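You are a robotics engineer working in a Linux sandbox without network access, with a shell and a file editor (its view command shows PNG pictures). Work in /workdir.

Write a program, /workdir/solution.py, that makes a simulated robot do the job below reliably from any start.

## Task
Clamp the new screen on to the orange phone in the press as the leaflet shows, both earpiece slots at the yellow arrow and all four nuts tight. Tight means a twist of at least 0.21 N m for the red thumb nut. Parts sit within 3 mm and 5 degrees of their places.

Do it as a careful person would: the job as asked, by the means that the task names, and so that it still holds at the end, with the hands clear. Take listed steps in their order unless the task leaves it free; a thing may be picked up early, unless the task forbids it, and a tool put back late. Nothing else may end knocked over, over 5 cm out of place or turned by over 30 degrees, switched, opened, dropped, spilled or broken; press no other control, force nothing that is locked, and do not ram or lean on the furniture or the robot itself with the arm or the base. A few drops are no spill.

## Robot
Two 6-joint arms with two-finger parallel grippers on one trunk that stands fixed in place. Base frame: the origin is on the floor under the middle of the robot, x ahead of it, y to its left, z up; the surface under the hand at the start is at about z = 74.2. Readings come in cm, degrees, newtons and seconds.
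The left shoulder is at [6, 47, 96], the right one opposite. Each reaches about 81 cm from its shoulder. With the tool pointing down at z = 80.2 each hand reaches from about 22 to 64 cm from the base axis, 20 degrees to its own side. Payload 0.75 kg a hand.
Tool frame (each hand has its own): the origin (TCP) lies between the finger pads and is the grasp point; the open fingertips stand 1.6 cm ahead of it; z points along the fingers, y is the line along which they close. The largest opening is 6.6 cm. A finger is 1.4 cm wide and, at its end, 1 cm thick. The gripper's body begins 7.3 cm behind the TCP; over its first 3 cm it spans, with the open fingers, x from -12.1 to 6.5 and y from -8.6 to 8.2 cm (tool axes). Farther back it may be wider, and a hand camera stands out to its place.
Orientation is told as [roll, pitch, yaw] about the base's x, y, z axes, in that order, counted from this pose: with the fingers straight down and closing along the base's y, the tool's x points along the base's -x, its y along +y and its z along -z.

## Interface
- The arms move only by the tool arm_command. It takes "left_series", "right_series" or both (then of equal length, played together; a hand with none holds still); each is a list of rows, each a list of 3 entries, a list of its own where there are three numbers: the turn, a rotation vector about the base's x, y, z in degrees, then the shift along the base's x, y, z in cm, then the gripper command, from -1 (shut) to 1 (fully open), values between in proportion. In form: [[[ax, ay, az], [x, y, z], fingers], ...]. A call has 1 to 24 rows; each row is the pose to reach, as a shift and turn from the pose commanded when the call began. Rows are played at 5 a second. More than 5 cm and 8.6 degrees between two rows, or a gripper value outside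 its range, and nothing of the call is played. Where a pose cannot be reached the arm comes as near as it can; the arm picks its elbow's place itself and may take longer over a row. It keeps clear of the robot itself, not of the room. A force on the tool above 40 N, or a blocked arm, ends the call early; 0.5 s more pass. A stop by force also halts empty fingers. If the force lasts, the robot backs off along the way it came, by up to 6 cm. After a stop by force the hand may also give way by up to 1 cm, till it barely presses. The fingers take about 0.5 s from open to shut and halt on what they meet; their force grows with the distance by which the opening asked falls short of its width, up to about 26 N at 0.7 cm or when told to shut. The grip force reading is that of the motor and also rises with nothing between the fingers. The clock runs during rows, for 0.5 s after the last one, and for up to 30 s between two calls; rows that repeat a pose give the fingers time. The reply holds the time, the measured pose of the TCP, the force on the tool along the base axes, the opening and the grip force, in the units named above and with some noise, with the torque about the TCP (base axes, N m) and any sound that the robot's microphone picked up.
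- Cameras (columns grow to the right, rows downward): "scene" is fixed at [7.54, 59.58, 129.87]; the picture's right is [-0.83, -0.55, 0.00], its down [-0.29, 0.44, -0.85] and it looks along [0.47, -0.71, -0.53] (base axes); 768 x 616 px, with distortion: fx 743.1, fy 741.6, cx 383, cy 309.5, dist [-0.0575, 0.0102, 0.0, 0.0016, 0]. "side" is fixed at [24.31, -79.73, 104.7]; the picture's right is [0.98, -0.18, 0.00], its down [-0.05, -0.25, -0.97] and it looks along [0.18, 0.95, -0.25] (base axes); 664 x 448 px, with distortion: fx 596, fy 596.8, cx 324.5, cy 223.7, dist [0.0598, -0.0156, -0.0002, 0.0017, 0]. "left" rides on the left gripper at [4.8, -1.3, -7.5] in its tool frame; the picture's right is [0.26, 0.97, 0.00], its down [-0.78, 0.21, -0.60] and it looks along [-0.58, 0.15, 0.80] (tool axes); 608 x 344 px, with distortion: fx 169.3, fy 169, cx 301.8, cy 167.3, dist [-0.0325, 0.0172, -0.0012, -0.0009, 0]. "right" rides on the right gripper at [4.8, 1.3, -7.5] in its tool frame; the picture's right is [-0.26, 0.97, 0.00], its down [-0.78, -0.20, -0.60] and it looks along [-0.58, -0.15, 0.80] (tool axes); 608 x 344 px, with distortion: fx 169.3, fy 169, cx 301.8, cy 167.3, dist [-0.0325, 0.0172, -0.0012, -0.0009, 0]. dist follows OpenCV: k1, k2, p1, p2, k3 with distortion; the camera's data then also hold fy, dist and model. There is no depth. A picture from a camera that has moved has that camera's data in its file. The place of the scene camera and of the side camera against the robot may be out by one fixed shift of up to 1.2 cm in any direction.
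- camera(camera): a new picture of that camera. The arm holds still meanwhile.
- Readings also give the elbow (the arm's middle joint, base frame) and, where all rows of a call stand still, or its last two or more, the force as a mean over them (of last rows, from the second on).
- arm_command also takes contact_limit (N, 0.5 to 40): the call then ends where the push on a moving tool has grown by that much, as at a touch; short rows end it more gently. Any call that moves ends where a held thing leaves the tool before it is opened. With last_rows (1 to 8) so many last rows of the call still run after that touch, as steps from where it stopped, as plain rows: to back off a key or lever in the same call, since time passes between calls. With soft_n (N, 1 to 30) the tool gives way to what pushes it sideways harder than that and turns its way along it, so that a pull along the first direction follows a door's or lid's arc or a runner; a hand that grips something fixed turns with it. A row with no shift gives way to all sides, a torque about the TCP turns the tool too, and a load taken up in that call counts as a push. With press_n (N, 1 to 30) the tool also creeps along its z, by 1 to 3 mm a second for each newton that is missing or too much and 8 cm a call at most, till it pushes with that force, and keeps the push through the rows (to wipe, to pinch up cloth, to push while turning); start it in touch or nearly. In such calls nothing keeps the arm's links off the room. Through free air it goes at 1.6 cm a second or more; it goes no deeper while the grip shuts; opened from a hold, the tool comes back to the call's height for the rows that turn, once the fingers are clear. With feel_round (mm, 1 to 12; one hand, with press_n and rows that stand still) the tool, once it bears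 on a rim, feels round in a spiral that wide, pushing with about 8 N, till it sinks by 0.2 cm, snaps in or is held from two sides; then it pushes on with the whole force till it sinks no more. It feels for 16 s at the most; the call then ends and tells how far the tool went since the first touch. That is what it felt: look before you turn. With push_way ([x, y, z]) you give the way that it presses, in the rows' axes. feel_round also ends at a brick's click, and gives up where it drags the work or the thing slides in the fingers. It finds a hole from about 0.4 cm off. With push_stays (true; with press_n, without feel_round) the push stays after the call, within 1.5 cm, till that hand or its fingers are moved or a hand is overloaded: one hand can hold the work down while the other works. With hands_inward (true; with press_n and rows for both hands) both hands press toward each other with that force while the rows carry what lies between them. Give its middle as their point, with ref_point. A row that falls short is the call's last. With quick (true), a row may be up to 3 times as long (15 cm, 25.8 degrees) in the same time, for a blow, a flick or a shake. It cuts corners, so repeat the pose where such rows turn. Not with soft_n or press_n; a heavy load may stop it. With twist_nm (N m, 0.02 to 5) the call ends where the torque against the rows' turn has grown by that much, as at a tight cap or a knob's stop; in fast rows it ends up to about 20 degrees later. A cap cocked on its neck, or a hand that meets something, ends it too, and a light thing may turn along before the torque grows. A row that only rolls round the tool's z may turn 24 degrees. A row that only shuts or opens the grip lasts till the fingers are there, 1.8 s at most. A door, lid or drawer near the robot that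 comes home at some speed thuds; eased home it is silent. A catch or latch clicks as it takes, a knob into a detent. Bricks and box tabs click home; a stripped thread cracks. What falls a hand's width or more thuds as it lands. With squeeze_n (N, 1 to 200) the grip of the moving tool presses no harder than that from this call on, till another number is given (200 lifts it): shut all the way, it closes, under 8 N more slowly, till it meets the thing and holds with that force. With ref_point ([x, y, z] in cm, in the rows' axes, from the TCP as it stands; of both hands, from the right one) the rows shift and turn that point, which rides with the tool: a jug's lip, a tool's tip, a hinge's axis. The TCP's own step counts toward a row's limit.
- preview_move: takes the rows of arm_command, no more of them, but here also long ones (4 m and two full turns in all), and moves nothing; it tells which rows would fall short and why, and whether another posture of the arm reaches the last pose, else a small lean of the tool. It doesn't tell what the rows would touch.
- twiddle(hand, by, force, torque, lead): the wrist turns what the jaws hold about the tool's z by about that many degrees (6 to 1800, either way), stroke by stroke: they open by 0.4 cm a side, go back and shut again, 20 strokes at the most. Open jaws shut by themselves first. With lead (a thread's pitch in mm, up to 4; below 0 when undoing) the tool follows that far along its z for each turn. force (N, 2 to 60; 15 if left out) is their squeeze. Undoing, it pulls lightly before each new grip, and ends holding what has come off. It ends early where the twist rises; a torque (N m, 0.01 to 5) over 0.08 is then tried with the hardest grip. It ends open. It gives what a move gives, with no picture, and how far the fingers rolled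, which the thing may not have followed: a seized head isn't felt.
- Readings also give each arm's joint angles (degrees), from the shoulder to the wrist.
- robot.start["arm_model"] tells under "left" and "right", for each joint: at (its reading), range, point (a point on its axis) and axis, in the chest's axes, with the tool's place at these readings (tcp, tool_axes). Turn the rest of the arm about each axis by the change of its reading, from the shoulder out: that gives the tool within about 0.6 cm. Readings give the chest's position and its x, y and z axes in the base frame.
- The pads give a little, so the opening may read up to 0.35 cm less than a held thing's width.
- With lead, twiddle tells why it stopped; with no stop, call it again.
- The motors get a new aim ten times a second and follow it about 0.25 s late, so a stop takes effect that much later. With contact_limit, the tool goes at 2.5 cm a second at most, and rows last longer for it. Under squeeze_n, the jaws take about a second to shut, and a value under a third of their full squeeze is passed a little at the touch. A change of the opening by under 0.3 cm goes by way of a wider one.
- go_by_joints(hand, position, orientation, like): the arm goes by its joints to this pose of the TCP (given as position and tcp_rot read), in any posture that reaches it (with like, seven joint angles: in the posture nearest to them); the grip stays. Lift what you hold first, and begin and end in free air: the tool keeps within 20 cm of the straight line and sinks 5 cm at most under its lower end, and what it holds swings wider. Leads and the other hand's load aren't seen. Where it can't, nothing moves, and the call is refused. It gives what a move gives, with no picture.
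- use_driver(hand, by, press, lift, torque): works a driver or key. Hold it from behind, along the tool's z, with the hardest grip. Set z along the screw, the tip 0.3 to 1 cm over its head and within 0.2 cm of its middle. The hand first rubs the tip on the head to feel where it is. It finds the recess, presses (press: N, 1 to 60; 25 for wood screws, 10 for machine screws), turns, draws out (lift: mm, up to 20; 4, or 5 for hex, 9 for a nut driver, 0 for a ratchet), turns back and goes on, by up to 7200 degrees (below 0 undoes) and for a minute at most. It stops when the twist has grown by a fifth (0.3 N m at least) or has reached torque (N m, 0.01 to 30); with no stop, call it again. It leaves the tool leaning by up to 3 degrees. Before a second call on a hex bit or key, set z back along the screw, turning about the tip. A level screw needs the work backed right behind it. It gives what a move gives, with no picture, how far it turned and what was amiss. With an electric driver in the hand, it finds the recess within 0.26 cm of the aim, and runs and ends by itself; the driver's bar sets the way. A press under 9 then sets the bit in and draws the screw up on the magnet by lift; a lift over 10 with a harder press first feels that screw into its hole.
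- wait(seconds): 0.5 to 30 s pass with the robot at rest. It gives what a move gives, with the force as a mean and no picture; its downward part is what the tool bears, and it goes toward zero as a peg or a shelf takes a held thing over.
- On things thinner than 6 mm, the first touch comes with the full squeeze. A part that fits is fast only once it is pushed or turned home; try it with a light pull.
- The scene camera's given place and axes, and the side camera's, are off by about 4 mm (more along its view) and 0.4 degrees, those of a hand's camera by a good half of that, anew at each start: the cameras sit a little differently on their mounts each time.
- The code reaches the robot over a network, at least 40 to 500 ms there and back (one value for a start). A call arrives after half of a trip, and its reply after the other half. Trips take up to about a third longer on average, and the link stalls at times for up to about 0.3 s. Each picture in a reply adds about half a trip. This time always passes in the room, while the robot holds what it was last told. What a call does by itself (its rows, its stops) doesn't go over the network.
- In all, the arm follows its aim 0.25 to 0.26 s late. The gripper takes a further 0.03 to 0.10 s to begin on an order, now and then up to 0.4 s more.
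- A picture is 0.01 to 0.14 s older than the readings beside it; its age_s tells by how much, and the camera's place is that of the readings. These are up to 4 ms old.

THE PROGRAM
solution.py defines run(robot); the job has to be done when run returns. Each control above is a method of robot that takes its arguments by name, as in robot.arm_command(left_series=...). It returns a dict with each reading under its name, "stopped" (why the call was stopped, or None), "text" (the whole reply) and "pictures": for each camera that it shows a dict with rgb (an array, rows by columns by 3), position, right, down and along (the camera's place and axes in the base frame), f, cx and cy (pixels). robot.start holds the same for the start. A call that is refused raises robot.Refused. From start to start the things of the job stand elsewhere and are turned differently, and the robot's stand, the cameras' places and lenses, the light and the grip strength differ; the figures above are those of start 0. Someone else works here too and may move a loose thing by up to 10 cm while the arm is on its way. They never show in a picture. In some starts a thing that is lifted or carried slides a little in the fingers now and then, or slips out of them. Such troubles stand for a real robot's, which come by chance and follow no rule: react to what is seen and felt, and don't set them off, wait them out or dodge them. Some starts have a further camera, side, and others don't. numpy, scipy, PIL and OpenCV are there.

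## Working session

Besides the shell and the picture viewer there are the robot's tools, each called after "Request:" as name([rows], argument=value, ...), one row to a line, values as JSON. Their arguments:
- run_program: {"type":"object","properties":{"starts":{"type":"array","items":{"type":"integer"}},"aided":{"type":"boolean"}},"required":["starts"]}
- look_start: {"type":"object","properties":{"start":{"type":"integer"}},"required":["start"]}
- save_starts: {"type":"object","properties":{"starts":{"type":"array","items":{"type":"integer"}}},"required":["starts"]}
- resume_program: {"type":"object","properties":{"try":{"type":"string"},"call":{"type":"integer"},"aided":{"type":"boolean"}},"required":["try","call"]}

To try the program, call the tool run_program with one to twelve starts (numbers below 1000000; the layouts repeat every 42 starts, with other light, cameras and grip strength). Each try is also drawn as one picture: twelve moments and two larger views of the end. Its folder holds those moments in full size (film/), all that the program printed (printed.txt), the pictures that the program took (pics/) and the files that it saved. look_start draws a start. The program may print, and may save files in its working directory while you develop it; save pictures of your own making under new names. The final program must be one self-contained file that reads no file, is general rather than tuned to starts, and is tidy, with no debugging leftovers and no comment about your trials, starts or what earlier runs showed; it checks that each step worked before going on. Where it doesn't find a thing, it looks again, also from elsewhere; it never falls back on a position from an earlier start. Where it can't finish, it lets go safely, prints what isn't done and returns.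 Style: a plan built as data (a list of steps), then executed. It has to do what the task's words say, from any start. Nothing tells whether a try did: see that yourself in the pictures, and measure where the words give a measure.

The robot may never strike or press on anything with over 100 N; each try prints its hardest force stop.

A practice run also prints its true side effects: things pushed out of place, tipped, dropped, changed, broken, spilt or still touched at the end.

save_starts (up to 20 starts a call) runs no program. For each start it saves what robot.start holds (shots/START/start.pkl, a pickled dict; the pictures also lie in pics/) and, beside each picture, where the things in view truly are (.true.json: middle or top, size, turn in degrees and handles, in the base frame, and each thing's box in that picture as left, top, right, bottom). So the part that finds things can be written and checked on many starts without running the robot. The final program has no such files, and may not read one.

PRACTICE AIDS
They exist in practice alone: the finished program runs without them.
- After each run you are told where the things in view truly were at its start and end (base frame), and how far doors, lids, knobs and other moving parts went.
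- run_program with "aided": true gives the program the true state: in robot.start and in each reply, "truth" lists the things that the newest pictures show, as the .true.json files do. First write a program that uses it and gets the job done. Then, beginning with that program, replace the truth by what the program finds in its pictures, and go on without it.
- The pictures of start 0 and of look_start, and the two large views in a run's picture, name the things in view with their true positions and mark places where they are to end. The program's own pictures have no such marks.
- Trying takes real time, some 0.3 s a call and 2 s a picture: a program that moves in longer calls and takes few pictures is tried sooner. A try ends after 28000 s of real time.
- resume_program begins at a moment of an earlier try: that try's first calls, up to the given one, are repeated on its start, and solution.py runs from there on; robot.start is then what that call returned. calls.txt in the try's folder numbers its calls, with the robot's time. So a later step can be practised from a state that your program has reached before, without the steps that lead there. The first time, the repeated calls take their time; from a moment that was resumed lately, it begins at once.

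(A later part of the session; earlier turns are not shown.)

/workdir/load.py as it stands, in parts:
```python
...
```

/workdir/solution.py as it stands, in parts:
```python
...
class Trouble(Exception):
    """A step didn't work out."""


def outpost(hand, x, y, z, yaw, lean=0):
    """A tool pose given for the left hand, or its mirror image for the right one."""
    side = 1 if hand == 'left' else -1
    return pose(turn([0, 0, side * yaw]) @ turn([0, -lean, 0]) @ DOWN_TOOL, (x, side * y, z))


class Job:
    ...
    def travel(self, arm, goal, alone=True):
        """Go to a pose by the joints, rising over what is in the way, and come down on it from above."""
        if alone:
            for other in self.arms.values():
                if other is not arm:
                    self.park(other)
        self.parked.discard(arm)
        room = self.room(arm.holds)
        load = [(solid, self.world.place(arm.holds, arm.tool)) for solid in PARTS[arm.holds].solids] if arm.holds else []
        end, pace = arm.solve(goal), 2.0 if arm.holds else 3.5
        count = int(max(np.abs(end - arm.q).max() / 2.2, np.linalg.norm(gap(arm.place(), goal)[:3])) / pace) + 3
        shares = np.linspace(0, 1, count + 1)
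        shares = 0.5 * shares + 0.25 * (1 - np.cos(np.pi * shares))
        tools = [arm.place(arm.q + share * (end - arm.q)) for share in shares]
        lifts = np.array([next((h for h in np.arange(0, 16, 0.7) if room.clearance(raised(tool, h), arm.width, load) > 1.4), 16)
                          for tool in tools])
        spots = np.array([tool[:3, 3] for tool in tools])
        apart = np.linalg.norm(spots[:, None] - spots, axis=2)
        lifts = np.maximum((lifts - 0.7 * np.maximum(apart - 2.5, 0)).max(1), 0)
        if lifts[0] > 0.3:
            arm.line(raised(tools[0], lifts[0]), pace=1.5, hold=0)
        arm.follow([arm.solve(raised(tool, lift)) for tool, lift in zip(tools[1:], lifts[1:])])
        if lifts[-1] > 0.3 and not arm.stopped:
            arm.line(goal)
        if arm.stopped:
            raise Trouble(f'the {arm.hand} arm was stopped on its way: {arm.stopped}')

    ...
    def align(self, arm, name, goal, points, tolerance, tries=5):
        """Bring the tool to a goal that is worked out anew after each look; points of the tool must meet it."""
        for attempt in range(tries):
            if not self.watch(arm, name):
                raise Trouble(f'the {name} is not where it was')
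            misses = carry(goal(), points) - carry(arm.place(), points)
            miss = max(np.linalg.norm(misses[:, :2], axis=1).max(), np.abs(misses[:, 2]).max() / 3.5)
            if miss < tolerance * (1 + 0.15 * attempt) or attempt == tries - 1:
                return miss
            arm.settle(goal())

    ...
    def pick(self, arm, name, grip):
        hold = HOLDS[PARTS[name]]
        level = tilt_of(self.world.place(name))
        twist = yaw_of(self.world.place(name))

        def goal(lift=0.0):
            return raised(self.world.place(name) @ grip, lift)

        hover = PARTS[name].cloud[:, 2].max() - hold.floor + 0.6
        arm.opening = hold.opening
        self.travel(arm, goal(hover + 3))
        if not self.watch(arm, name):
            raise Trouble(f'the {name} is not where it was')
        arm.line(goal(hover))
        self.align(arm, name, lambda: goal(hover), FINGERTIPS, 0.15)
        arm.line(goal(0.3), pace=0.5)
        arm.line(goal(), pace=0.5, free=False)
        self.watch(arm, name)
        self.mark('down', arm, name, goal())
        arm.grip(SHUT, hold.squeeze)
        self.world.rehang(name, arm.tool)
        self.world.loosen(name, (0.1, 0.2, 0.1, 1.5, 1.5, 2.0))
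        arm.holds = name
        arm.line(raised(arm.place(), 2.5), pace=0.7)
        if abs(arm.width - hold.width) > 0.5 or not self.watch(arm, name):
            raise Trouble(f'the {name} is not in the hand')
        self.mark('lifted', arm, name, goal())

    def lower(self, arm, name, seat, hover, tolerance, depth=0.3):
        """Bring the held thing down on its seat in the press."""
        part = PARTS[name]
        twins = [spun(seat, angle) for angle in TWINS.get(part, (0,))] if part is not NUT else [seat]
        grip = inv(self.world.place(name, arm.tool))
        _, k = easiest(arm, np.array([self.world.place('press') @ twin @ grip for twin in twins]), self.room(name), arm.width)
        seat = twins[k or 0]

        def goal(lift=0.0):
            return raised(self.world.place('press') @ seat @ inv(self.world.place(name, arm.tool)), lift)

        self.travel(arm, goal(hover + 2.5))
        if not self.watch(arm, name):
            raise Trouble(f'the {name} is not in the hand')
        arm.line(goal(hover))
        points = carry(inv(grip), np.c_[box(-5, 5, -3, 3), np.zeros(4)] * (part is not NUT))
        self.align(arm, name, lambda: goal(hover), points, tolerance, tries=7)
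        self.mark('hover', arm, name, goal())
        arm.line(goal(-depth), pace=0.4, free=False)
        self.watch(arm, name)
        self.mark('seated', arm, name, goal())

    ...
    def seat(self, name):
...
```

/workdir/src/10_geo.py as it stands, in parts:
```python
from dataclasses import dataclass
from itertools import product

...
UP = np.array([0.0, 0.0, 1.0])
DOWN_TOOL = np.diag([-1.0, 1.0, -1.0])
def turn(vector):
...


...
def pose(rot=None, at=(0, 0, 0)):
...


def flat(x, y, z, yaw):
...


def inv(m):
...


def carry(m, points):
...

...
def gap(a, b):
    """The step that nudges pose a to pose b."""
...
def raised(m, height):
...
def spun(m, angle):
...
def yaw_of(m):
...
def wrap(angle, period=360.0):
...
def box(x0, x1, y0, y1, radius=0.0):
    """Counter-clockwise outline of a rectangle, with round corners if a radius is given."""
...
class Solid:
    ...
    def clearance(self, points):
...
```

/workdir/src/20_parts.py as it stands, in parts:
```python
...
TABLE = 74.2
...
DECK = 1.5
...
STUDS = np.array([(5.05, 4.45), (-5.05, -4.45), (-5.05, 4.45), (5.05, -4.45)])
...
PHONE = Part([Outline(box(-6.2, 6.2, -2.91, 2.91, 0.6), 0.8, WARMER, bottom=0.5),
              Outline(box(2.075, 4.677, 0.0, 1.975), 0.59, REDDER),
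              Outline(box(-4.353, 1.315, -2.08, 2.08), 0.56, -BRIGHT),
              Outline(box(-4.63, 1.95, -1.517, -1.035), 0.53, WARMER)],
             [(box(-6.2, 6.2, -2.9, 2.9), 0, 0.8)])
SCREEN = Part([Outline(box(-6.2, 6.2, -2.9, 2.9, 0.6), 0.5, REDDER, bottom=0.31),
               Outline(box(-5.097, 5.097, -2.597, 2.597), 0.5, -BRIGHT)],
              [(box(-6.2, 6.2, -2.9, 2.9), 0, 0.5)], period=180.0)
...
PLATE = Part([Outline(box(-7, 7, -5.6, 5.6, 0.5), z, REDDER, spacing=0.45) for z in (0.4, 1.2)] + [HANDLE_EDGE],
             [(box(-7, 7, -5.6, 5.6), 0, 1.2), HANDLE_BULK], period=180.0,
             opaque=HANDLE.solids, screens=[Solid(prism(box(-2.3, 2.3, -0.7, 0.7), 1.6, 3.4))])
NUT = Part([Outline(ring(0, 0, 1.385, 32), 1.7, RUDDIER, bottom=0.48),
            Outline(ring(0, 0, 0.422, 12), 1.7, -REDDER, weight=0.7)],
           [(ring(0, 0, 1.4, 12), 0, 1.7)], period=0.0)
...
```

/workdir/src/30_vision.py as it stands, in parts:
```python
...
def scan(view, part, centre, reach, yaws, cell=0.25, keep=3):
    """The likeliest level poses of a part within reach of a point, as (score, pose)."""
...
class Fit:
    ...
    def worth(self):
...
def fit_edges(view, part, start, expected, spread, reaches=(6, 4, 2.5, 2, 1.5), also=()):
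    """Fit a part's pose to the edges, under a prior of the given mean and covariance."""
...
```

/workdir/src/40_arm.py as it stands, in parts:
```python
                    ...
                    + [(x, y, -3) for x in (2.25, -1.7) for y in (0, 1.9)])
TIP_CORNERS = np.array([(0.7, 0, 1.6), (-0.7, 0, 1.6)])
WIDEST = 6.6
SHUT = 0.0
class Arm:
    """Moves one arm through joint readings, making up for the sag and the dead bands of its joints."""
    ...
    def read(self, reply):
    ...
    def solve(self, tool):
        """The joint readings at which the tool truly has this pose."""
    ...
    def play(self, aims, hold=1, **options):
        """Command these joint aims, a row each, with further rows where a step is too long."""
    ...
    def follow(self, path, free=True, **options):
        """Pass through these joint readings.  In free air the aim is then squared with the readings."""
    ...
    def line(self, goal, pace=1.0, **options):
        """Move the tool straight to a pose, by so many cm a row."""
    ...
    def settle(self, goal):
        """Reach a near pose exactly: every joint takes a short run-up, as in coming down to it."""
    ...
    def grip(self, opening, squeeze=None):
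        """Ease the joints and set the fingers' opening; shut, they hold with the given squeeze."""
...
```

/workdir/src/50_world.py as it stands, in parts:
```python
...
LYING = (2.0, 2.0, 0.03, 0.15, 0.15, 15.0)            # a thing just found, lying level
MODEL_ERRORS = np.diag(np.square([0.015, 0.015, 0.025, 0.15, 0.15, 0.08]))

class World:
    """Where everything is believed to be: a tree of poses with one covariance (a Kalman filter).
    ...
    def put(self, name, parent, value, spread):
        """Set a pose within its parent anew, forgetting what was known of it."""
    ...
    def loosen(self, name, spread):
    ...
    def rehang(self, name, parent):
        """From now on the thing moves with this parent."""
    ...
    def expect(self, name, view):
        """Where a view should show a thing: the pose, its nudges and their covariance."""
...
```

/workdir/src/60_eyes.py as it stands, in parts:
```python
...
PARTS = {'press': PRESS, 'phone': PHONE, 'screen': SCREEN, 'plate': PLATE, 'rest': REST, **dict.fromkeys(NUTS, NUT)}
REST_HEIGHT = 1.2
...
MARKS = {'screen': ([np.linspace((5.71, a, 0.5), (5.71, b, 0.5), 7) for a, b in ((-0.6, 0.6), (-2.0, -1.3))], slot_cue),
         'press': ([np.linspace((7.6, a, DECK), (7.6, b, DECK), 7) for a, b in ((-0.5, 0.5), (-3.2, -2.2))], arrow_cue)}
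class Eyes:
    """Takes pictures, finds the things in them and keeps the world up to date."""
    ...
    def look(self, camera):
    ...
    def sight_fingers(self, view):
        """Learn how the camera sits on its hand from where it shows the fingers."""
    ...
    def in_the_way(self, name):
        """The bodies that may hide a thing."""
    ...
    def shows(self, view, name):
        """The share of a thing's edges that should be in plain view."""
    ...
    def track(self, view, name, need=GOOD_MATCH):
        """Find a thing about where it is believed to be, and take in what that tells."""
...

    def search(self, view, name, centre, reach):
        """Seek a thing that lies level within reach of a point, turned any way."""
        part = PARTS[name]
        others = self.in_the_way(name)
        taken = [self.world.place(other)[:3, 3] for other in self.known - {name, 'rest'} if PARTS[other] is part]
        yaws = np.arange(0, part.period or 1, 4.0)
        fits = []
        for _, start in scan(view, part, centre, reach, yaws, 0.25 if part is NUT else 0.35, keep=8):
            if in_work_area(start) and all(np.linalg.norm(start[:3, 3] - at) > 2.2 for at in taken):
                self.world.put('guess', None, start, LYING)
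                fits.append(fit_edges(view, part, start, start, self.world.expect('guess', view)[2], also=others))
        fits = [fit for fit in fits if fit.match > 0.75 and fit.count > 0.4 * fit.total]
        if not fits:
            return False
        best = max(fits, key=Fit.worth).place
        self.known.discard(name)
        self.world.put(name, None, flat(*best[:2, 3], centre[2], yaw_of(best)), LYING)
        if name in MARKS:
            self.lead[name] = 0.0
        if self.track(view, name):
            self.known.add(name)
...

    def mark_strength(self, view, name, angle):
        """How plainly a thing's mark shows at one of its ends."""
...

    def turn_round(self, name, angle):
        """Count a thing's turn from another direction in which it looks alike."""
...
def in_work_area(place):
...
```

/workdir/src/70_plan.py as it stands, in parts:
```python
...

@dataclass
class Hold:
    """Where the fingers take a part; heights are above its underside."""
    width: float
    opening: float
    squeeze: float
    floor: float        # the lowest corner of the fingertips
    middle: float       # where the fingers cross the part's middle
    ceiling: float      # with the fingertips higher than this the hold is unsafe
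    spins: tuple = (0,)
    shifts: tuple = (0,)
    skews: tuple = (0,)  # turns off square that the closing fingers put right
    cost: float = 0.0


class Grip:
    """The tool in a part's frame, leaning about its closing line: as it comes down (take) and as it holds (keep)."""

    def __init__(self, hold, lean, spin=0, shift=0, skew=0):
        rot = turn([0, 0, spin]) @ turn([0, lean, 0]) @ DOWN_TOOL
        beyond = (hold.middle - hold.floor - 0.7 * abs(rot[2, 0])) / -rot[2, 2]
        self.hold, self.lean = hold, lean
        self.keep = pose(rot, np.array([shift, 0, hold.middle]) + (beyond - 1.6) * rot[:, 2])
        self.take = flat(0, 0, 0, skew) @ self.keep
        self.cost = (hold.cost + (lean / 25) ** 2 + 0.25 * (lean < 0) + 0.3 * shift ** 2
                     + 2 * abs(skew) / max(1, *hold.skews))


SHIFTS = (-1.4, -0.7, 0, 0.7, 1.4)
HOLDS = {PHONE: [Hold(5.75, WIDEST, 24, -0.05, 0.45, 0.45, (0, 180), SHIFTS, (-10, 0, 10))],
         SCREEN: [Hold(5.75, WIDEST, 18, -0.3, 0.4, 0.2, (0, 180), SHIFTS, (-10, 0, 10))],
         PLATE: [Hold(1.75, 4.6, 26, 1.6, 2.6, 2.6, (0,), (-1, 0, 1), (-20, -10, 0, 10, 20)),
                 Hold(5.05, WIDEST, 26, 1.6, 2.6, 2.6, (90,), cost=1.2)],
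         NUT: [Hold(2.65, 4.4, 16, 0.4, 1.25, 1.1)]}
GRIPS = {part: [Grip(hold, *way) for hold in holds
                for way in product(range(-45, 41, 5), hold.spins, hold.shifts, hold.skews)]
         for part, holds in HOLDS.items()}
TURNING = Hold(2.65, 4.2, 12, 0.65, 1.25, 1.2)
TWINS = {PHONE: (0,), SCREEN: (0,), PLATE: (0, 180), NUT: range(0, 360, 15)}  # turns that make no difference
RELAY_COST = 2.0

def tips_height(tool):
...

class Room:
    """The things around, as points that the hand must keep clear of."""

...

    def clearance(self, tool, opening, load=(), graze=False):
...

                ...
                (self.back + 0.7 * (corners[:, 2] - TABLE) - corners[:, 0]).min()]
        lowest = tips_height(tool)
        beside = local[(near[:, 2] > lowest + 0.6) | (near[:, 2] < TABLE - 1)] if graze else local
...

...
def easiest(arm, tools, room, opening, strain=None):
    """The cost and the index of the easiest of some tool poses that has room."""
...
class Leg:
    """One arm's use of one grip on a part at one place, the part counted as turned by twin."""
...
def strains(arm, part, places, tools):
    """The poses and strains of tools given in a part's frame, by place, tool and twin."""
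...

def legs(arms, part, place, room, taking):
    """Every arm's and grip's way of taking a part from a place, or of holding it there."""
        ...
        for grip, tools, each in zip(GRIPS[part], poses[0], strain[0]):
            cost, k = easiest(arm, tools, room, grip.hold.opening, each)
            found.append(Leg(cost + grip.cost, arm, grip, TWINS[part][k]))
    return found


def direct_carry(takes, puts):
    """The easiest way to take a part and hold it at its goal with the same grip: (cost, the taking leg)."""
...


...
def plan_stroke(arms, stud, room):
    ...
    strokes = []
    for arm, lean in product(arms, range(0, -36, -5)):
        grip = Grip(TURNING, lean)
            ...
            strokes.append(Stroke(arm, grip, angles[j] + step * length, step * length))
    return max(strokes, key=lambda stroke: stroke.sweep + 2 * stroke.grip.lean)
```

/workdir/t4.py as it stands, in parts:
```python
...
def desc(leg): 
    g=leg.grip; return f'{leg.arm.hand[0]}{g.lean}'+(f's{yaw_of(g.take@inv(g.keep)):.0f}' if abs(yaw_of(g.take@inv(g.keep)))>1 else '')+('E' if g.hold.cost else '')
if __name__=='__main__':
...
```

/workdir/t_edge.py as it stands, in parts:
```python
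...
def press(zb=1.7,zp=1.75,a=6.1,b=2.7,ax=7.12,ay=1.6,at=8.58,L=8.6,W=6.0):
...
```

```bash
cd /workdir && python - <<'EOF'
def sub(f,a,b):
    s=open(f).read(); assert s.count(a)==1,(f,a,s.count(a)); open(f,'w').write(s.replace(a,b))
f='src/70_plan.py'
s=open(f).read()
a=s.index('@dataclass\nclass Hold'); b=s.index('class Room:')
s=s[:a]+'''@dataclass
class Hold:
    """Where the fingers take a part; heights are above its underside."""
    width: float
    opening: float
    squeeze: float
    floor: float         # the lowest corner of the fingertips
    middle: float        # where the fingers cross the part's middle
    ceiling: float       # with a fingertip higher than this the hold is unsafe
    spins: tuple = (0,)
    shifts: tuple = (0,)
    skews: tuple = ((0, 0),)  # turns off square, about the upright and about the part's length
    cost: float = 0.0


class Grip:
    """The tool in a part's frame, leaning about its closing line: as it comes down (take) and once square (keep)."""

    def __init__(self, hold, lean, spin=0, shift=0, skew=(0, 0)):
        rot = turn([0, 0, spin]) @ turn([0, lean, 0]) @ DOWN_TOOL
        beyond = (hold.middle - hold.floor - 0.7 * abs(rot[2, 0])) / -rot[2, 2]
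        self.hold, self.lean = hold, lean
        self.keep = pose(rot, np.array([shift, 0, hold.middle]) + (beyond - 1.6) * rot[:, 2])
        pivot = pose(at=hold.middle * UP)
        take = pivot @ pose(turn([0, 0, skew[0]]) @ turn([skew[1], 0, 0])) @ inv(pivot) @ self.keep
        self.take = raised(take, min(0.0, hold.ceiling - 0.15 - tip_heights(take, hold.width).max()))
        self.cost = (hold.cost + (lean / 25) ** 2 + 0.25 * (lean < 0) + 0.3 * shift ** 2 + abs(skew[1]) / 3.5
                     + abs(skew[0]) * 0.15 / (hold.opening - hold.width) ** 0.8)


def tip_heights(tool, opening):
    """The heights of the two fingertips' lowest corners."""
    return carry(tool, [[(x, y, 1.6) for x in (0.7, -0.7)] for y in (opening / 2, -opening / 2)])[..., 2].min(1)


SHIFTS = (-1.4, -0.7, 0, 0.7, 1.4)
HOLDS = {PHONE: [Hold(5.75, WIDEST, 24, -0.05, 0.45, 0.45, (0, 180), SHIFTS, ((-10, 0), (0, 0), (10, 0)))],
         SCREEN: [Hold(5.75, WIDEST, 18, -0.3, 0.4, 0.2, (0, 180), SHIFTS[::2],
                       tuple(product((-8, 0, 8), (-12, -8, -4, 0, 4, 8, 12))))],
         PLATE: [Hold(1.75, 4.6, 26, 1.6, 2.6, 2.6, (0,), (-1, 0, 1), ((-10, 0), (0, 0), (10, 0))),
                 Hold(1.75, WIDEST, 26, 1.6, 2.6, 2.6, (0,), (-1, 0, 1), tuple(product((-40, -30, -20, 20, 30, 40), [0])), 0.6),
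                 Hold(5.05, WIDEST, 26, 1.6, 2.6, 2.6, (90,), cost=1.2)],
         NUT: [Hold(2.65, 4.4, 16, 0.4, 1.25, 1.1)]}
GRIPS = {part: [Grip(hold, *way) for hold in holds
                for way in product(range(-50, 41, 5), hold.spins, hold.shifts, hold.skews)]
         for part, holds in HOLDS.items()}
TURNING = Hold(2.65, 4.0, 12, 0.65, 1.25, 1.2)
TWINS = {PHONE: (0,), SCREEN: (0,), PLATE: (0, 180), NUT: range(0, 360, 15)}  # turns that make no difference
RELAY_COST = 2.0


'''+s[b:]
s=s.replace("lowest = tips_height(tool)","lowest = tip_heights(tool, opening).min()")
s=s.replace("product(arms, range(0, -36, -5))","product(arms, range(-35, 36, 5))")
s=s.replace("stroke.sweep + 2 * stroke.grip.lean)","stroke.sweep / (1 + stroke.grip.cost))")
s=s.replace('''            cost, k = easiest(arm, tools, room, grip.hold.opening, each)
            found.append''','''            cost, k = easiest(arm, tools, room, grip.hold.opening if taking else grip.hold.width + 1, each)
            found.append''')
open(f,'w').write(s)
sub('src/40_arm.py',"TIP_CORNERS = np.array([(0.7, 0, 1.6), (-0.7, 0, 1.6)])\n","")
sub('t4.py',"+('E' if g.hold.cost else '')","+('E' if g.hold.spins==(90,) else '')+(f'/{abs(np.degrees(np.arcsin(g.take[2,1]))):.0f}' if abs(g.take[2,1])>.01 else '')")
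EOF
(python t4.py 0 > o1.txt &  python t4.py 1 > o2.txt; wait); sort -n o1.txt o2.txt | sed 's/\[[lr]0\/33.\]//g' | cut -c1-150
```

```text
 0 |l20 0.7 |l20 0.8 |r30E 3.5 || r0 0.0  r0 0.0  r5 0.2 [r0/325] r15 0.6  9s
 1 |l0 0.0 |l0 0.1 |l25 1.6 || l15 0.5  l20 0.9  r25 1.1  l-35 2.5  8s
 2 |l5 0.1 |l0 0.9 |r20 0.8 || r0 0.0  r5 0.1  r15 0.6  r0 0.0  10s
 3 |l15 0.7 |l10/4 2.0 |l40s40 5.6 || r10 0.4 [r-15/130] r15 0.5  r30 1.7 [l-10/155] r0 0.0  9s
 4 |l0 0.0 |l5 0.3 |l30s10 2.5 || r5 0.1  r15 0.5  r25 1.1  r5 0.1  12s
 5 |l0 0.0 |l5/4 2.6 |l-40s30 5.7 || l20 0.8 [l-15/125] r35 2.2  r0 2.5>(42,-4,0)  r10 0.3  12s
 6 |l0 0.0 |l0 0.0 |l20E 2.2 || r15 0.6 [l-5/165] r20 0.7  r35 2.2  r5 0.1  10s
 7 |l0 0.0 |l0 0.0 |l25E 2.5 || r10 0.3 [l-10/155] r25 1.2  r35 2.3  r5 0.1  10s
 8 |l0 0.0 |l0 0.0 |l15 0.6 || r15 0.5  r25 1.3  l30 1.6  r25 1.2  9s
 9 |l0 0.0 |l0 0.0 |l20s10 1.8 || l5 0.2  r20 1.0  r10 0.2  r15 2.7>(38,-4,0)  9s
10 |l10 0.3 |l10 0.4 |r35s-10 3.3 || r0 0.0  r5 0.1  r15 0.6 [l-5/160] r0 0.0  9s
11 |l0 0.0 |l0 0.1 |l30s30 4.2 || l25 1.6 [l-15/115] r35 2.3  r15 3.5>(42,-4,0)  r35 2.3  8s
12 |l0 0.0 |l0 0.1 |l20E 2.1 || r15 0.4  r20 0.9  r35 2.4  r5 0.2  11s
13 |l5 0.1 |l0 0.5 |l35s10 3.4 || r5 0.1  r10 0.4  r25 1.2  r0 0.0  9s
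14 |l0 0.1 |l0 0.0 |l30s30 4.0 || l10 0.2  l15 0.5  r5 2.3>(40,0,0)  r-35 2.6  14s
15 |l5 0.1 |l5 0.1 |l30s20 3.6 || r10 0.3 [r-10/140] r15 0.5  r30 1.7  r10 0.3  13s
16 |l0 0.1 |l0 0.0 |r25s-10 2.3 || r10 0.3 [r-10/130] r15 0.6  r30 1.8  r0 0.0  12s
17 |l0 0.1 |l0 0.1 |l30s20 3.5 || r10 0.3 [r-15/140] r20 0.8  r-30 2.1  r5 0.1  12s
18 |l0 0.1 |l5 0.1 |l25s10 2.3 || r5 0.1  r5 0.2  r20 0.9  r0 0.0  12s
19 |l0 0.0 |l0 0.0 |l10 0.5 || l20 0.7  r30 1.9  r0 2.1>(36,-2,0)  r10 0.4  12s
20 |l-10 0.7 |l10 0.3 |r25 1.4 || r0 0.0  r5 0.1  r15 0.5 [l-10/150] r0 0.0  11s
21 |l15 0.8 |l15/4 2.2 |r20 0.8 || r-30 2.2 [l-15/125] r0 0.0  r15 0.5  r15 0.6 [r-20/115] 9s
22 |l0 0.1 |l0 0.1 |l30s10 3.4 || r15 0.5 [l-10/145] l15 0.7  r35 2.3  r0 0.1  11s
23 |l0 0.0 |l0 0.0 |r30 2.1 || r0 0.0  r5 0.1  r15 0.6  r0 0.0  13s
24 |l5 0.1 |l5 1.8 |l35s30 4.4 || r15 0.7 [r-20/100] r20 0.9  r-35 2.6  r10 0.3  6s
25 |l0 0.0 |l0 0.1 |l30s30 4.3 || r-30 2.4 [l-10/130] r35 2.2  r15 3.4>(42,-4,0)  r25 1.2  8s
26 |l0 0.1 |l5 0.4 |r25s-10 2.3 || r15 0.5 [r-20/120] r25 1.2  r-35 2.7  r5 0.1  12s
27 |l20 1.2 |l35s8 4.4 |r35s-40 4.8 || r0 0.0  r0 0.0  r0 0.0  r15 0.5 [r-15/105] 9s
28 |l20 1.0 |l15/12 5.8 |r25s-10 2.2 || r0 0.0  r0 0.0  r10 0.3 [r-10/130] r10 0.2  12s
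29 |l20 1.1 |l10 3.5>(48,20,60) |r-40E 4.6 || r25 1.2 [r-25/55] r30 1.6  r-45 4.2 [l-20/105] r10 0.2 [r-5/155] 12s
30 |l0 0.0 |l0 0.0 |l20 0.9 || l20 0.7  r25 1.1  r15 0.5 [l0/340] l-30 2.0  14s
31 |l0 0.0 |l0 0.0 |r25E 2.5 || r10 0.3 [r-10/135] r20 0.8  r-30 2.0  r0 0.0  12s
32 |l5 0.1 |l0 0.0 |l15 0.6 || l5 0.1  l15 0.6  l-25 1.8  r20 1.0  13s
33 |l0 0.1 |l0 0.1 |l35s30 4.4 || r-30 2.2 [l-15/105] l35 2.8  r5 3.4>(46,-4,0)  r15 0.6  12s
34 |l10 0.2 |l15/4 4.3>(48,18,60) |r30s-20 3.8 || r0 0.1  r5 0.1  r20 0.7  r5 0.1  14s
35 |l0 0.2 |l0 0.1 |r35s-10 3.2 || r10 0.2 [r-10/145] r0 0.0  r20 0.7  r0 0.1  13s
36 |l0 0.1 |l0 0.0 |r35 3.0 || r10 0.2 [r-5/145] r15 0.5  r30 1.7  r0 0.0  12s
37 |l0 0.0 |l5 0.3 |l30s10 3.1 || l15 0.7 [l-5/170] r25 1.5  r0 2.4>(36,-4,0)  r10 0.2  14s
38 |l25 1.4 |l20 2.3 |r20 1.0 || r0 0.0  r0 0.0  r10 0.3 [r-10/125] r5 0.1  11s
39 |l30 2.1 |l10s8/12 11.7>(48,22,60) |r20 0.8 || r15 0.5 [r-20/130] r25 1.1  r35 2.4 [l-20/65] r0 0.1  7s
40 |l0 0.0 |l15 1.1 |l30s30 4.0 || l15 0.7  r5 2.6>(44,-2,0)  r5 2.6>(44,-2,0)  r20 0.9  15s
41 |l10 0.3 |l10 0.4 |r25 1.3 || r0 0.0  r0 0.0  r10 0.2  r0 0.1  12s
```

```bash
cd /workdir && python - <<'EOF'
def sub(f,a,b):
    s=open(f).read(); assert s.count(a)==1,(f,a,s.count(a)); open(f,'w').write(s.replace(a,b))
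f='src/70_plan.py'
s=open(f).read()
a=s.index('def legs('); b=s.index('def direct_carry')
s=s[:a]+'''def resting(tool, opening, ledge):
    """The pose raised as far as it takes to keep the fingertips from going below a ledge."""
    return raised(tool, max(0.0, ledge - tip_heights(tool, opening).min()))


def ways_to_take(arms, part, place, room, ledge):
    found = []
    for arm in arms:
        poses, strain = strains(arm, part, [place], [grip.take for grip in GRIPS[part]])
        for grip, tools, each in zip(GRIPS[part], poses[0], strain[0]):
            hold = grip.hold
            cost, k = easiest(arm, tools, room, hold.opening, each)
            if cost < np.inf:
                tips = tip_heights(inv(place) @ resting(tools[k], hold.opening, ledge), hold.width)
                cost += grip.cost if tips.max() < hold.ceiling else np.inf
            found.append(Leg(cost, arm, grip, TWINS[part][k]))
    return found


def ways_to_put(arms, part, place, room):
    found = []
    for arm in arms:
        poses, strain = strains(arm, part, [place], [grip.keep for grip in GRIPS[part]])
        known = {}
        for grip, tools, each in zip(GRIPS[part], poses[0], strain[0]):
            key = grip.keep.tobytes()
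            if key not in known:
                known[key] = easiest(arm, tools, room, grip.hold.width + 1, each)
            found.append(Leg(known[key][0] + grip.cost, arm, grip, TWINS[part][known[key][1]]))
    return found


'''+s[b:]
open(f,'w').write(s)

f='src/60_eyes.py'
s=open(f).read()
a=s.index('    def search('); b=s.index('    def mark_strength')
s=s[:a]+'''    def search(self, view, name, areas):
        """Seek a thing, turned any way, in areas given as (middle, reach, how far from level it may lie)."""
        part = PARTS[name]
        others = self.in_the_way(name)
        taken = [self.world.place(other)[:3, 3] for other in self.known - {name, 'rest'} if PARTS[other] is part]
        yaws = np.arange(0, part.period or 1, 4.0)
        finds = []
        for centre, reach, spread in areas:
            for _, start in scan(view, part, np.array(centre), reach, yaws, 0.25 if part is NUT else 0.35, keep=8):
                if in_work_area(start) and all(np.linalg.norm(start[:3, 3] - at) > 2.2 for at in taken):
                    self.world.put('guess', None, start, spread)
                    fit = fit_edges(view, part, start, start, self.world.expect('guess', view)[2], also=others)
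                    if fit.match > 0.75 and fit.count > 0.4 * fit.total:
                        level = flat(*fit.place[:2, 3], centre[2], yaw_of(fit.place))
                        finds.append((fit.worth(), level, spread) if spread is LYING else
                                     (0.85 * fit.worth(), fit.place, spread))
        if not finds:
            return False
        self.known.discard(name)
        self.world.put(name, None, *max(finds, key=lambda find: find[0])[1:])
        if name in MARKS:
            self.lead[name] = 0.0
        if self.track(view, name):
            self.known.add(name)
        return name in self.known

'''+s[b:]
open(f,'w').write(s)
sub('src/50_world.py',"MODEL_ERRORS =","ASKEW = (2.0, 2.0, 0.7, 7.0, 7.0, 15.0)               # and one that may lie on something else\nMODEL_ERRORS =")
EOF
cat > src/80_hands.py <<'EOF'

# ------------------------------------------------------------------ skills

NUDGED = np.array([0.25, 0.25, 0.02, 0.1, 0.1, 1.5])    # how far a loose thing may shift unnoticed,
SLID = np.array([0.15, 0.03, 0.15, 0.6, 2.0, 0.6])      # a held one (in the tool's axes),
JOSTLED = np.array([0.04, 0.04, 0.0, 0.0, 0.0, 0.2])    # the press,
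SETTLED = np.array([0.02, 0.02, 0.02, 0.1, 0.1, 0.1])   # and a thing in the press
OUTPOSTS = ((36, 16, 93, -25, 0), (44, 14, 90, -75, 12), (38, 4, 89, 10, 0))
FAR_OUTPOSTS = ((50, 24, 90, -40, 15), (40, 30, 90, 60, 0), (52, 8, 91, -40, 30), (34, 10, 91, 150, 0))


class Trouble(Exception):
    """A step didn't work out."""


@dataclass
class Seat:
    """A place in the press, the height of the ledge beside it, where to hover over it, and its play."""
    place: np.ndarray
    ledge: float
    hover: float
    play: float


SEATS = {'phone': Seat(flat(0, 0, 1.85, 0), DECK, 0.8, 0.18), 'screen': Seat(flat(0, 0, 2.4, 0), 2.68, 0.55, 0.2),
         'plate': Seat(flat(0, 0, 2.9, 0), DECK, 2.1, 0.25)}
STUD_SEATS = [Seat(flat(x, y, 4.58, 0), 4.0, 0.5, 0.16) for x, y in STUDS]


def outpost(hand, x, y, z, yaw, lean=0):
    """A tool pose given for the left hand, or its mirror image for the right one."""
    side = 1 if hand == 'left' else -1
    return pose(turn([0, 0, side * yaw]) @ turn([0, -lean, 0]) @ DOWN_TOOL, (x, side * y, z))


def corners_of(part):
    """Points of a part that tell whether it is in its place."""
    return np.c_[box(-5.5, 5.5, -3, 3), np.zeros(4)] if part.period else np.array([(0, 0, 0), (0, 0, 1.0)])


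class Hands:
    """Moving about, finding things, picking them up and setting them down."""

    def __init__(self, robot):
        self.world = World()
        self.arms = {hand: Arm(robot, hand, self.world) for hand in ('left', 'right')}
        self.eyes = Eyes(robot, self.world, self.arms)
        self.parked = set()
        self.seated = {}  # the things in the press, with their seats
        self.mat = None   # the part of the table that is known to be level and clear of other work

    # ---- moving about

    def room(self, *without):
        return Room(self.world, self.eyes.known - set(without))

    def active(self):
        return [arm for arm in self.arms.values() if arm not in self.parked]

    def park(self, arm):
        if arm not in self.parked:
            self.travel(arm, outpost(arm.hand, 30, 40, 97, -35), alone=False)
            self.parked.add(arm)

    def rise(self, arm, height):
        arm.line(raised(arm.place(), height), pace=0.8)

    def travel(self, arm, goal, alone=True):
        """Go to a pose by the joints, rising over what is in the way, and come down on it from above."""
        if alone:
            for other in self.active():
                if other is not arm:
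                    self.park(other)
        self.parked.discard(arm)
        room, opening = self.room(arm.holds), max(arm.width, arm.opening)
        load = [(solid, self.world.place(arm.holds, arm.tool)) for solid in PARTS[arm.holds].solids] if arm.holds else []
        end, pace = arm.solve(goal), 2.0 if arm.holds else 3.5
        count = int(max(np.abs(end - arm.q).max() / 2.2, np.linalg.norm(gap(arm.place(), goal)[:3])) / pace) + 3
        shares = np.linspace(0, 1, count + 1)
        shares = 0.5 * shares + 0.25 * (1 - np.cos(np.pi * shares))
        tools = [arm.place(arm.q + share * (end - arm.q)) for share in shares]
        lifts = np.array([next((lift for lift in np.arange(0, 16, 0.7)
                                if room.clearance(raised(tool, lift), opening, load) > 1.4), 16) for tool in tools])
        spots = np.array([tool[:3, 3] for tool in tools])
        apart = np.linalg.norm(spots[:, None] - spots, axis=2)
        lifts = np.maximum((lifts - 0.7 * np.maximum(apart - 2.5, 0)).max(1), 0)
        if lifts[0] > 0.3:
            arm.line(raised(tools[0], lifts[0]), pace=1.5, hold=0)
            self.check(arm)
        arm.follow([arm.solve(raised(tool, lift)) for tool, lift in zip(tools[1:], lifts[1:])])
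        self.check(arm)
        if lifts[-1] > 0.3:
            arm.line(goal)
            self.check(arm)

    @staticmethod
    def check(arm):
        if arm.stopped:
            raise Trouble(f'the {arm.hand} arm was stopped: {arm.stopped}')

    # ---- looking

    def watch(self, arm, name):
        """Look with a hand's camera at the press, and at the thing in hand or ahead; that must be where believed."""
        view = self.view = self.eyes.look(arm.camera)
        self.world.loosen('press', JOSTLED)
        self.press_seen = 'press' in self.eyes.known and self.watch_press(view, name)
        spread = SLID if name == arm.holds else SETTLED if name in self.seated else NUDGED
        for scale in (1, 3):
            self.world.loosen(name, scale * spread)
            if self.eyes.track(view, name):
                return
        if name != arm.holds:
            self.forget(name)
        raise Trouble(f'the {name} is not where it was')

    def watch_press(self, view, but):
        seen = self.eyes.shows(view, 'press') > 0.12 and self.eyes.track(view, 'press', need=0.5)
        for name in self.seated:
            if name != but and PARTS[name] in (PLATE, NUT) and self.eyes.shows(view, name) > 0.5:
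                self.world.loosen(name, SETTLED)
                seen = self.eyes.track(view, name) or seen
        return seen

    def review(self, view, but):
        """Bring the other loose things in plain view up to date."""
        for name in sorted(self.eyes.known - set(self.seated) - {but, 'press', 'rest'}):
            if self.eyes.shows(view, name) > 0.7:
                self.world.loosen(name, NUDGED)
                if not self.eyes.track(view, name):
                    self.eyes.search(view, name, [(self.world.place(name)[:3, 3], 12, LYING)])

    def align(self, arm, name, goal, points, tolerance, tries=5):
        """Bring the tool to a goal that is worked out anew after each look; points of the tool must meet it."""
        for attempt in range(tries):
            self.watch(arm, name)
            misses = carry(goal(), points) - carry(arm.place(), points)
            miss = max(np.linalg.norm(misses[:, :2], axis=1).max(), np.abs(misses[:, 2]).max() / 3.5)
            if miss < tolerance * (1 + 0.15 * attempt) or attempt == tries - 1:
                return miss
            arm.settle(goal())
            self.check(arm)

    def forget(self, name):
        self.eyes.known.discard(name)
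        self.seated.pop(name, None)
        self.world.rehang(name, None)

    def areas(self, name):
        """Where a thing that isn't known may be."""
        levels = (0, REST_HEIGHT) if name == 'screen' else (0,)
        areas = [((50, 0, TABLE + level), 45, LYING) for level in levels]
        if name in self.world.values and name != 'press':
            x, y, z = self.world.place(name)[:3, 3]
            areas += [((x, y, level), 8, ASKEW) for level in np.arange(TABLE + 0.6, min(z + 0.6, TABLE + 5.5), 1.1)]
        return areas

    def vantages(self, outposts):
        """Views from the fixed cameras, with the arms out of the way, and then from both hands."""
        for arm in self.active():
            self.park(arm)
        for camera in self.eyes.fixed:
            yield self.eyes.look(camera)
        for arm, post in product(self.arms.values(), outposts):
            self.travel(arm, outpost(arm.hand, *post))
            view = self.eyes.look(arm.camera)
            self.eyes.sight_fingers(view)
            yield view

    def views_nearby(self):
        for arm in self.active():
            for _ in range(2):
                self.rise(arm, 4)
                yield self.eyes.look(arm.camera)

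    def find(self, name):
        """Look for a thing from one place after another, unless it is known."""
        if name in self.eyes.known:
            return
        for view in chain(self.views_nearby(), self.vantages(OUTPOSTS + FAR_OUTPOSTS)):
            if name != 'press' and 'press' in self.eyes.known:
                self.watch_press(view, name)
            if self.eyes.search(view, name, self.areas(name)):
                return
        raise Trouble(f'the {name} is nowhere to be seen')

    # ---- picking up and setting down

    def ledge(self, name):
        """The height of what the fingertips come down on beside a thing."""
        place = self.world.place(name, 'press')
        if (np.abs(place[:2, 3]) > (8.6, 6)).any():
            return TABLE
        return TABLE + (SEATS[name].ledge if name in SEATS else place[2, 3] if place[2, 3] < 4 else 4.0)

    def pick(self, leg, name):
        arm, grip, hold = leg.arm, leg.grip, leg.grip.hold
        self.seated.pop(name, None)
        self.world.rehang(name, None)
        self.eyes.turn_round(name, leg.twin)

        def goal(lift=0.0):
            return raised(resting(self.world.place(name) @ grip.take, hold.opening, self.ledge(name)), lift)

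        top = carry(self.world.place(name), PARTS[name].cloud)[:, 2].max()
        hover = top + 0.5 - tip_heights(goal(), hold.opening).min()
        arm.opening = hold.opening
        self.travel(arm, goal(hover + 3))
        self.watch(arm, name)
        self.review(self.view, name)
        if self.eyes.lead.get(name, 0) < 0:
            raise Trouble(f'the {name} lies the other way round')
        arm.line(goal(hover))
        self.check(arm)
        tips = [(0, side * hold.width / 2 * bool(PARTS[name].period), 1.6) for side in (1, -1)]
        self.align(arm, name, lambda: goal(hover), tips, 0.15)
        arm.line(goal(0.3), pace=0.5)
        for _ in range(3):
            arm.line(goal(), pace=0.5, free=False)
            self.watch(arm, name)
            if gap(goal(), arm.place())[2] < 0.12:
                break
        self.mark('down', arm, name, goal())
        if np.linalg.norm(gap(goal(), arm.place())[:3]) > 0.6:
            raise Trouble(f'the fingers did not get round the {name}')
        arm.grip(SHUT, hold.squeeze)
        self.world.rehang(name, arm.tool)
        squaring = gap(inv(grip.take), inv(grip.keep))
        self.world.loosen(name, (0.1, 0.2, 0.1, 1.5, 1.5, 2.0) + 0.3 * np.abs(squaring))
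        self.world.values[name] = self.world.values[name] @ grip.take @ inv(grip.keep)
        arm.holds, arm.hold = name, hold
        self.rise(arm, 2.0)
        self.check_hold(arm)
        self.mark('lifted', arm, name, goal())

    def check_hold(self, arm):
        name = arm.holds
        self.check(arm)
        if abs(arm.width - arm.hold.width) > 0.5:
            raise Trouble(f'the {name} is not in the hand')
        self.watch(arm, name)
        if tip_heights(self.world.place(arm.tool, name), arm.width).max() > arm.hold.ceiling + 0.1:
            raise Trouble(f'the {name} hangs too low in the fingers')

    def misfit(self, name, seat):
        """How far a thing is from a seat in the press: sideways, and upward."""
        place, part = self.world.place(name, 'press'), PARTS[name]
        if part.period:
            place = spun(place, wrap(yaw_of(place), 360 / len(TWINS[part])) - yaw_of(place))
        misses = carry(place, corners_of(part)) - carry(seat.place, corners_of(part))
        return np.linalg.norm(misses[:, :2], axis=1).max(), misses[:, 2].max()

    def lower(self, arm, seat):
        """Bring the held thing down on its seat in the press."""
        name = arm.holds
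        part = PARTS[name]
        twins = [spun(seat.place, angle) for angle in TWINS[part]]
        keep = self.world.place(arm.tool, name)
        tools = np.array([self.world.place('press') @ twin @ keep for twin in twins])
        cost, k = easiest(arm, tools, self.room(name), arm.width + 0.6)
        if cost == np.inf:
            raise Trouble(f'the {name} cannot be seated as it is held')

        def goal(lift=0.0):
            tool = self.world.place('press') @ twins[k] @ self.world.place(arm.tool, name)
            return resting(raised(tool, lift), arm.width, TABLE + seat.ledge + 0.3 * (lift > 0))

        self.travel(arm, goal(seat.hover + 2.0))
        self.check_hold(arm)
        if not self.press_seen:
            self.forget('press')
            raise Trouble('the press is not where it was')
        for _ in range(3):
            arm.line(goal(seat.hover))
            self.check(arm)
            points = carry(self.world.place(name, arm.tool), corners_of(part))
            self.align(arm, name, lambda: goal(seat.hover), points, 0.08, tries=7)
            self.mark('hover', arm, name, goal())
            arm.line(raised(goal(), -0.25), pace=0.4, free=False)
            self.check(arm)
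            self.watch(arm, name)
            self.mark('seated', arm, name, goal())
            if self.misfit(name, seat)[0] < seat.play and gap(goal(), arm.place())[2] < 0.25:
                return
        raise Trouble(f'the {name} does not go into its place')

    def let_go(self, arm):
        name, arm.holds = arm.holds, None
        self.world.rehang(name, None)
        arm.grip(min(WIDEST, arm.width + 1.0))
        self.rise(arm, 3.5)
        return name

    def set_aside(self, arm, spot):
        """Lay the held thing down on the mat."""
        name = arm.holds
        tool = resting(spot @ self.world.place(arm.tool, name), arm.width, TABLE)
        self.travel(arm, raised(tool, 2.5))
        arm.line(raised(tool, -0.25), pace=0.5, free=False)
        place = self.world.place(name)
        self.let_go(arm)
        self.world.put(name, None, flat(*place[:2, 3], TABLE, yaw_of(place)), (0.5, 0.5, *LYING[2:5], 3))
        self.watch(arm, name)
        self.mark('aside', arm, name, arm.place())

    def mark(self, *details):
        pass
EOF
sed -i 's/from itertools import product/from itertools import chain, product/' src/10_geo.py; sed -n '/^def direct_carry/,/^@dataclass/p' src/70_plan.py
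```

```text
def direct_carry(takes, puts):
    """The easiest way to take a part and hold it at its goal with the same grip: (cost, the taking leg)."""
    return min(((take.cost + put.cost - put.grip.cost if put.cost < np.inf else np.inf, take)
                for take, put in zip(takes, puts)), key=lambda way: way[0])


def relayed_carry(part, takes, puts, spots, room):
    """The easiest way by a spot where the part is set down and taken anew: (cost, the taking leg, the spot)."""
    sides = []
    for options in (takes, puts):
        options = sorted((leg for leg in options if leg.cost < np.inf), key=lambda leg: leg.cost)[:24]
        if not options or not spots:
            return np.inf, None, None
        worked = [strains(leg.arm, part, spots, [leg.grip.keep]) for leg in options]
        sides.append((options, worked, np.array([leg.cost + w[1].min((1, 2)) for leg, w in zip(options, worked)])))
    bounds = sides[0][2].min(0) + sides[1][2].min(0)
    best = np.inf, None, None
    for k in np.argsort(bounds)[:60]:
        if bounds[k] >= best[0]:
            break
        ends = [min(((options[j].cost + easiest(options[j].arm, worked[j][0][k, 0], room, options[j].grip.hold.opening)[0],
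                      options[j]) for j in np.argsort(costs[:, k])[:4]), key=lambda end: end[0])
                for options, worked, costs in sides]
        if ends[0][0] + ends[1][0] < best[0]:
            best = ends[0][0] + ends[1][0], ends[0][1], spots[k]
    return best[0] + RELAY_COST, best[1], best[2]


@dataclass
```

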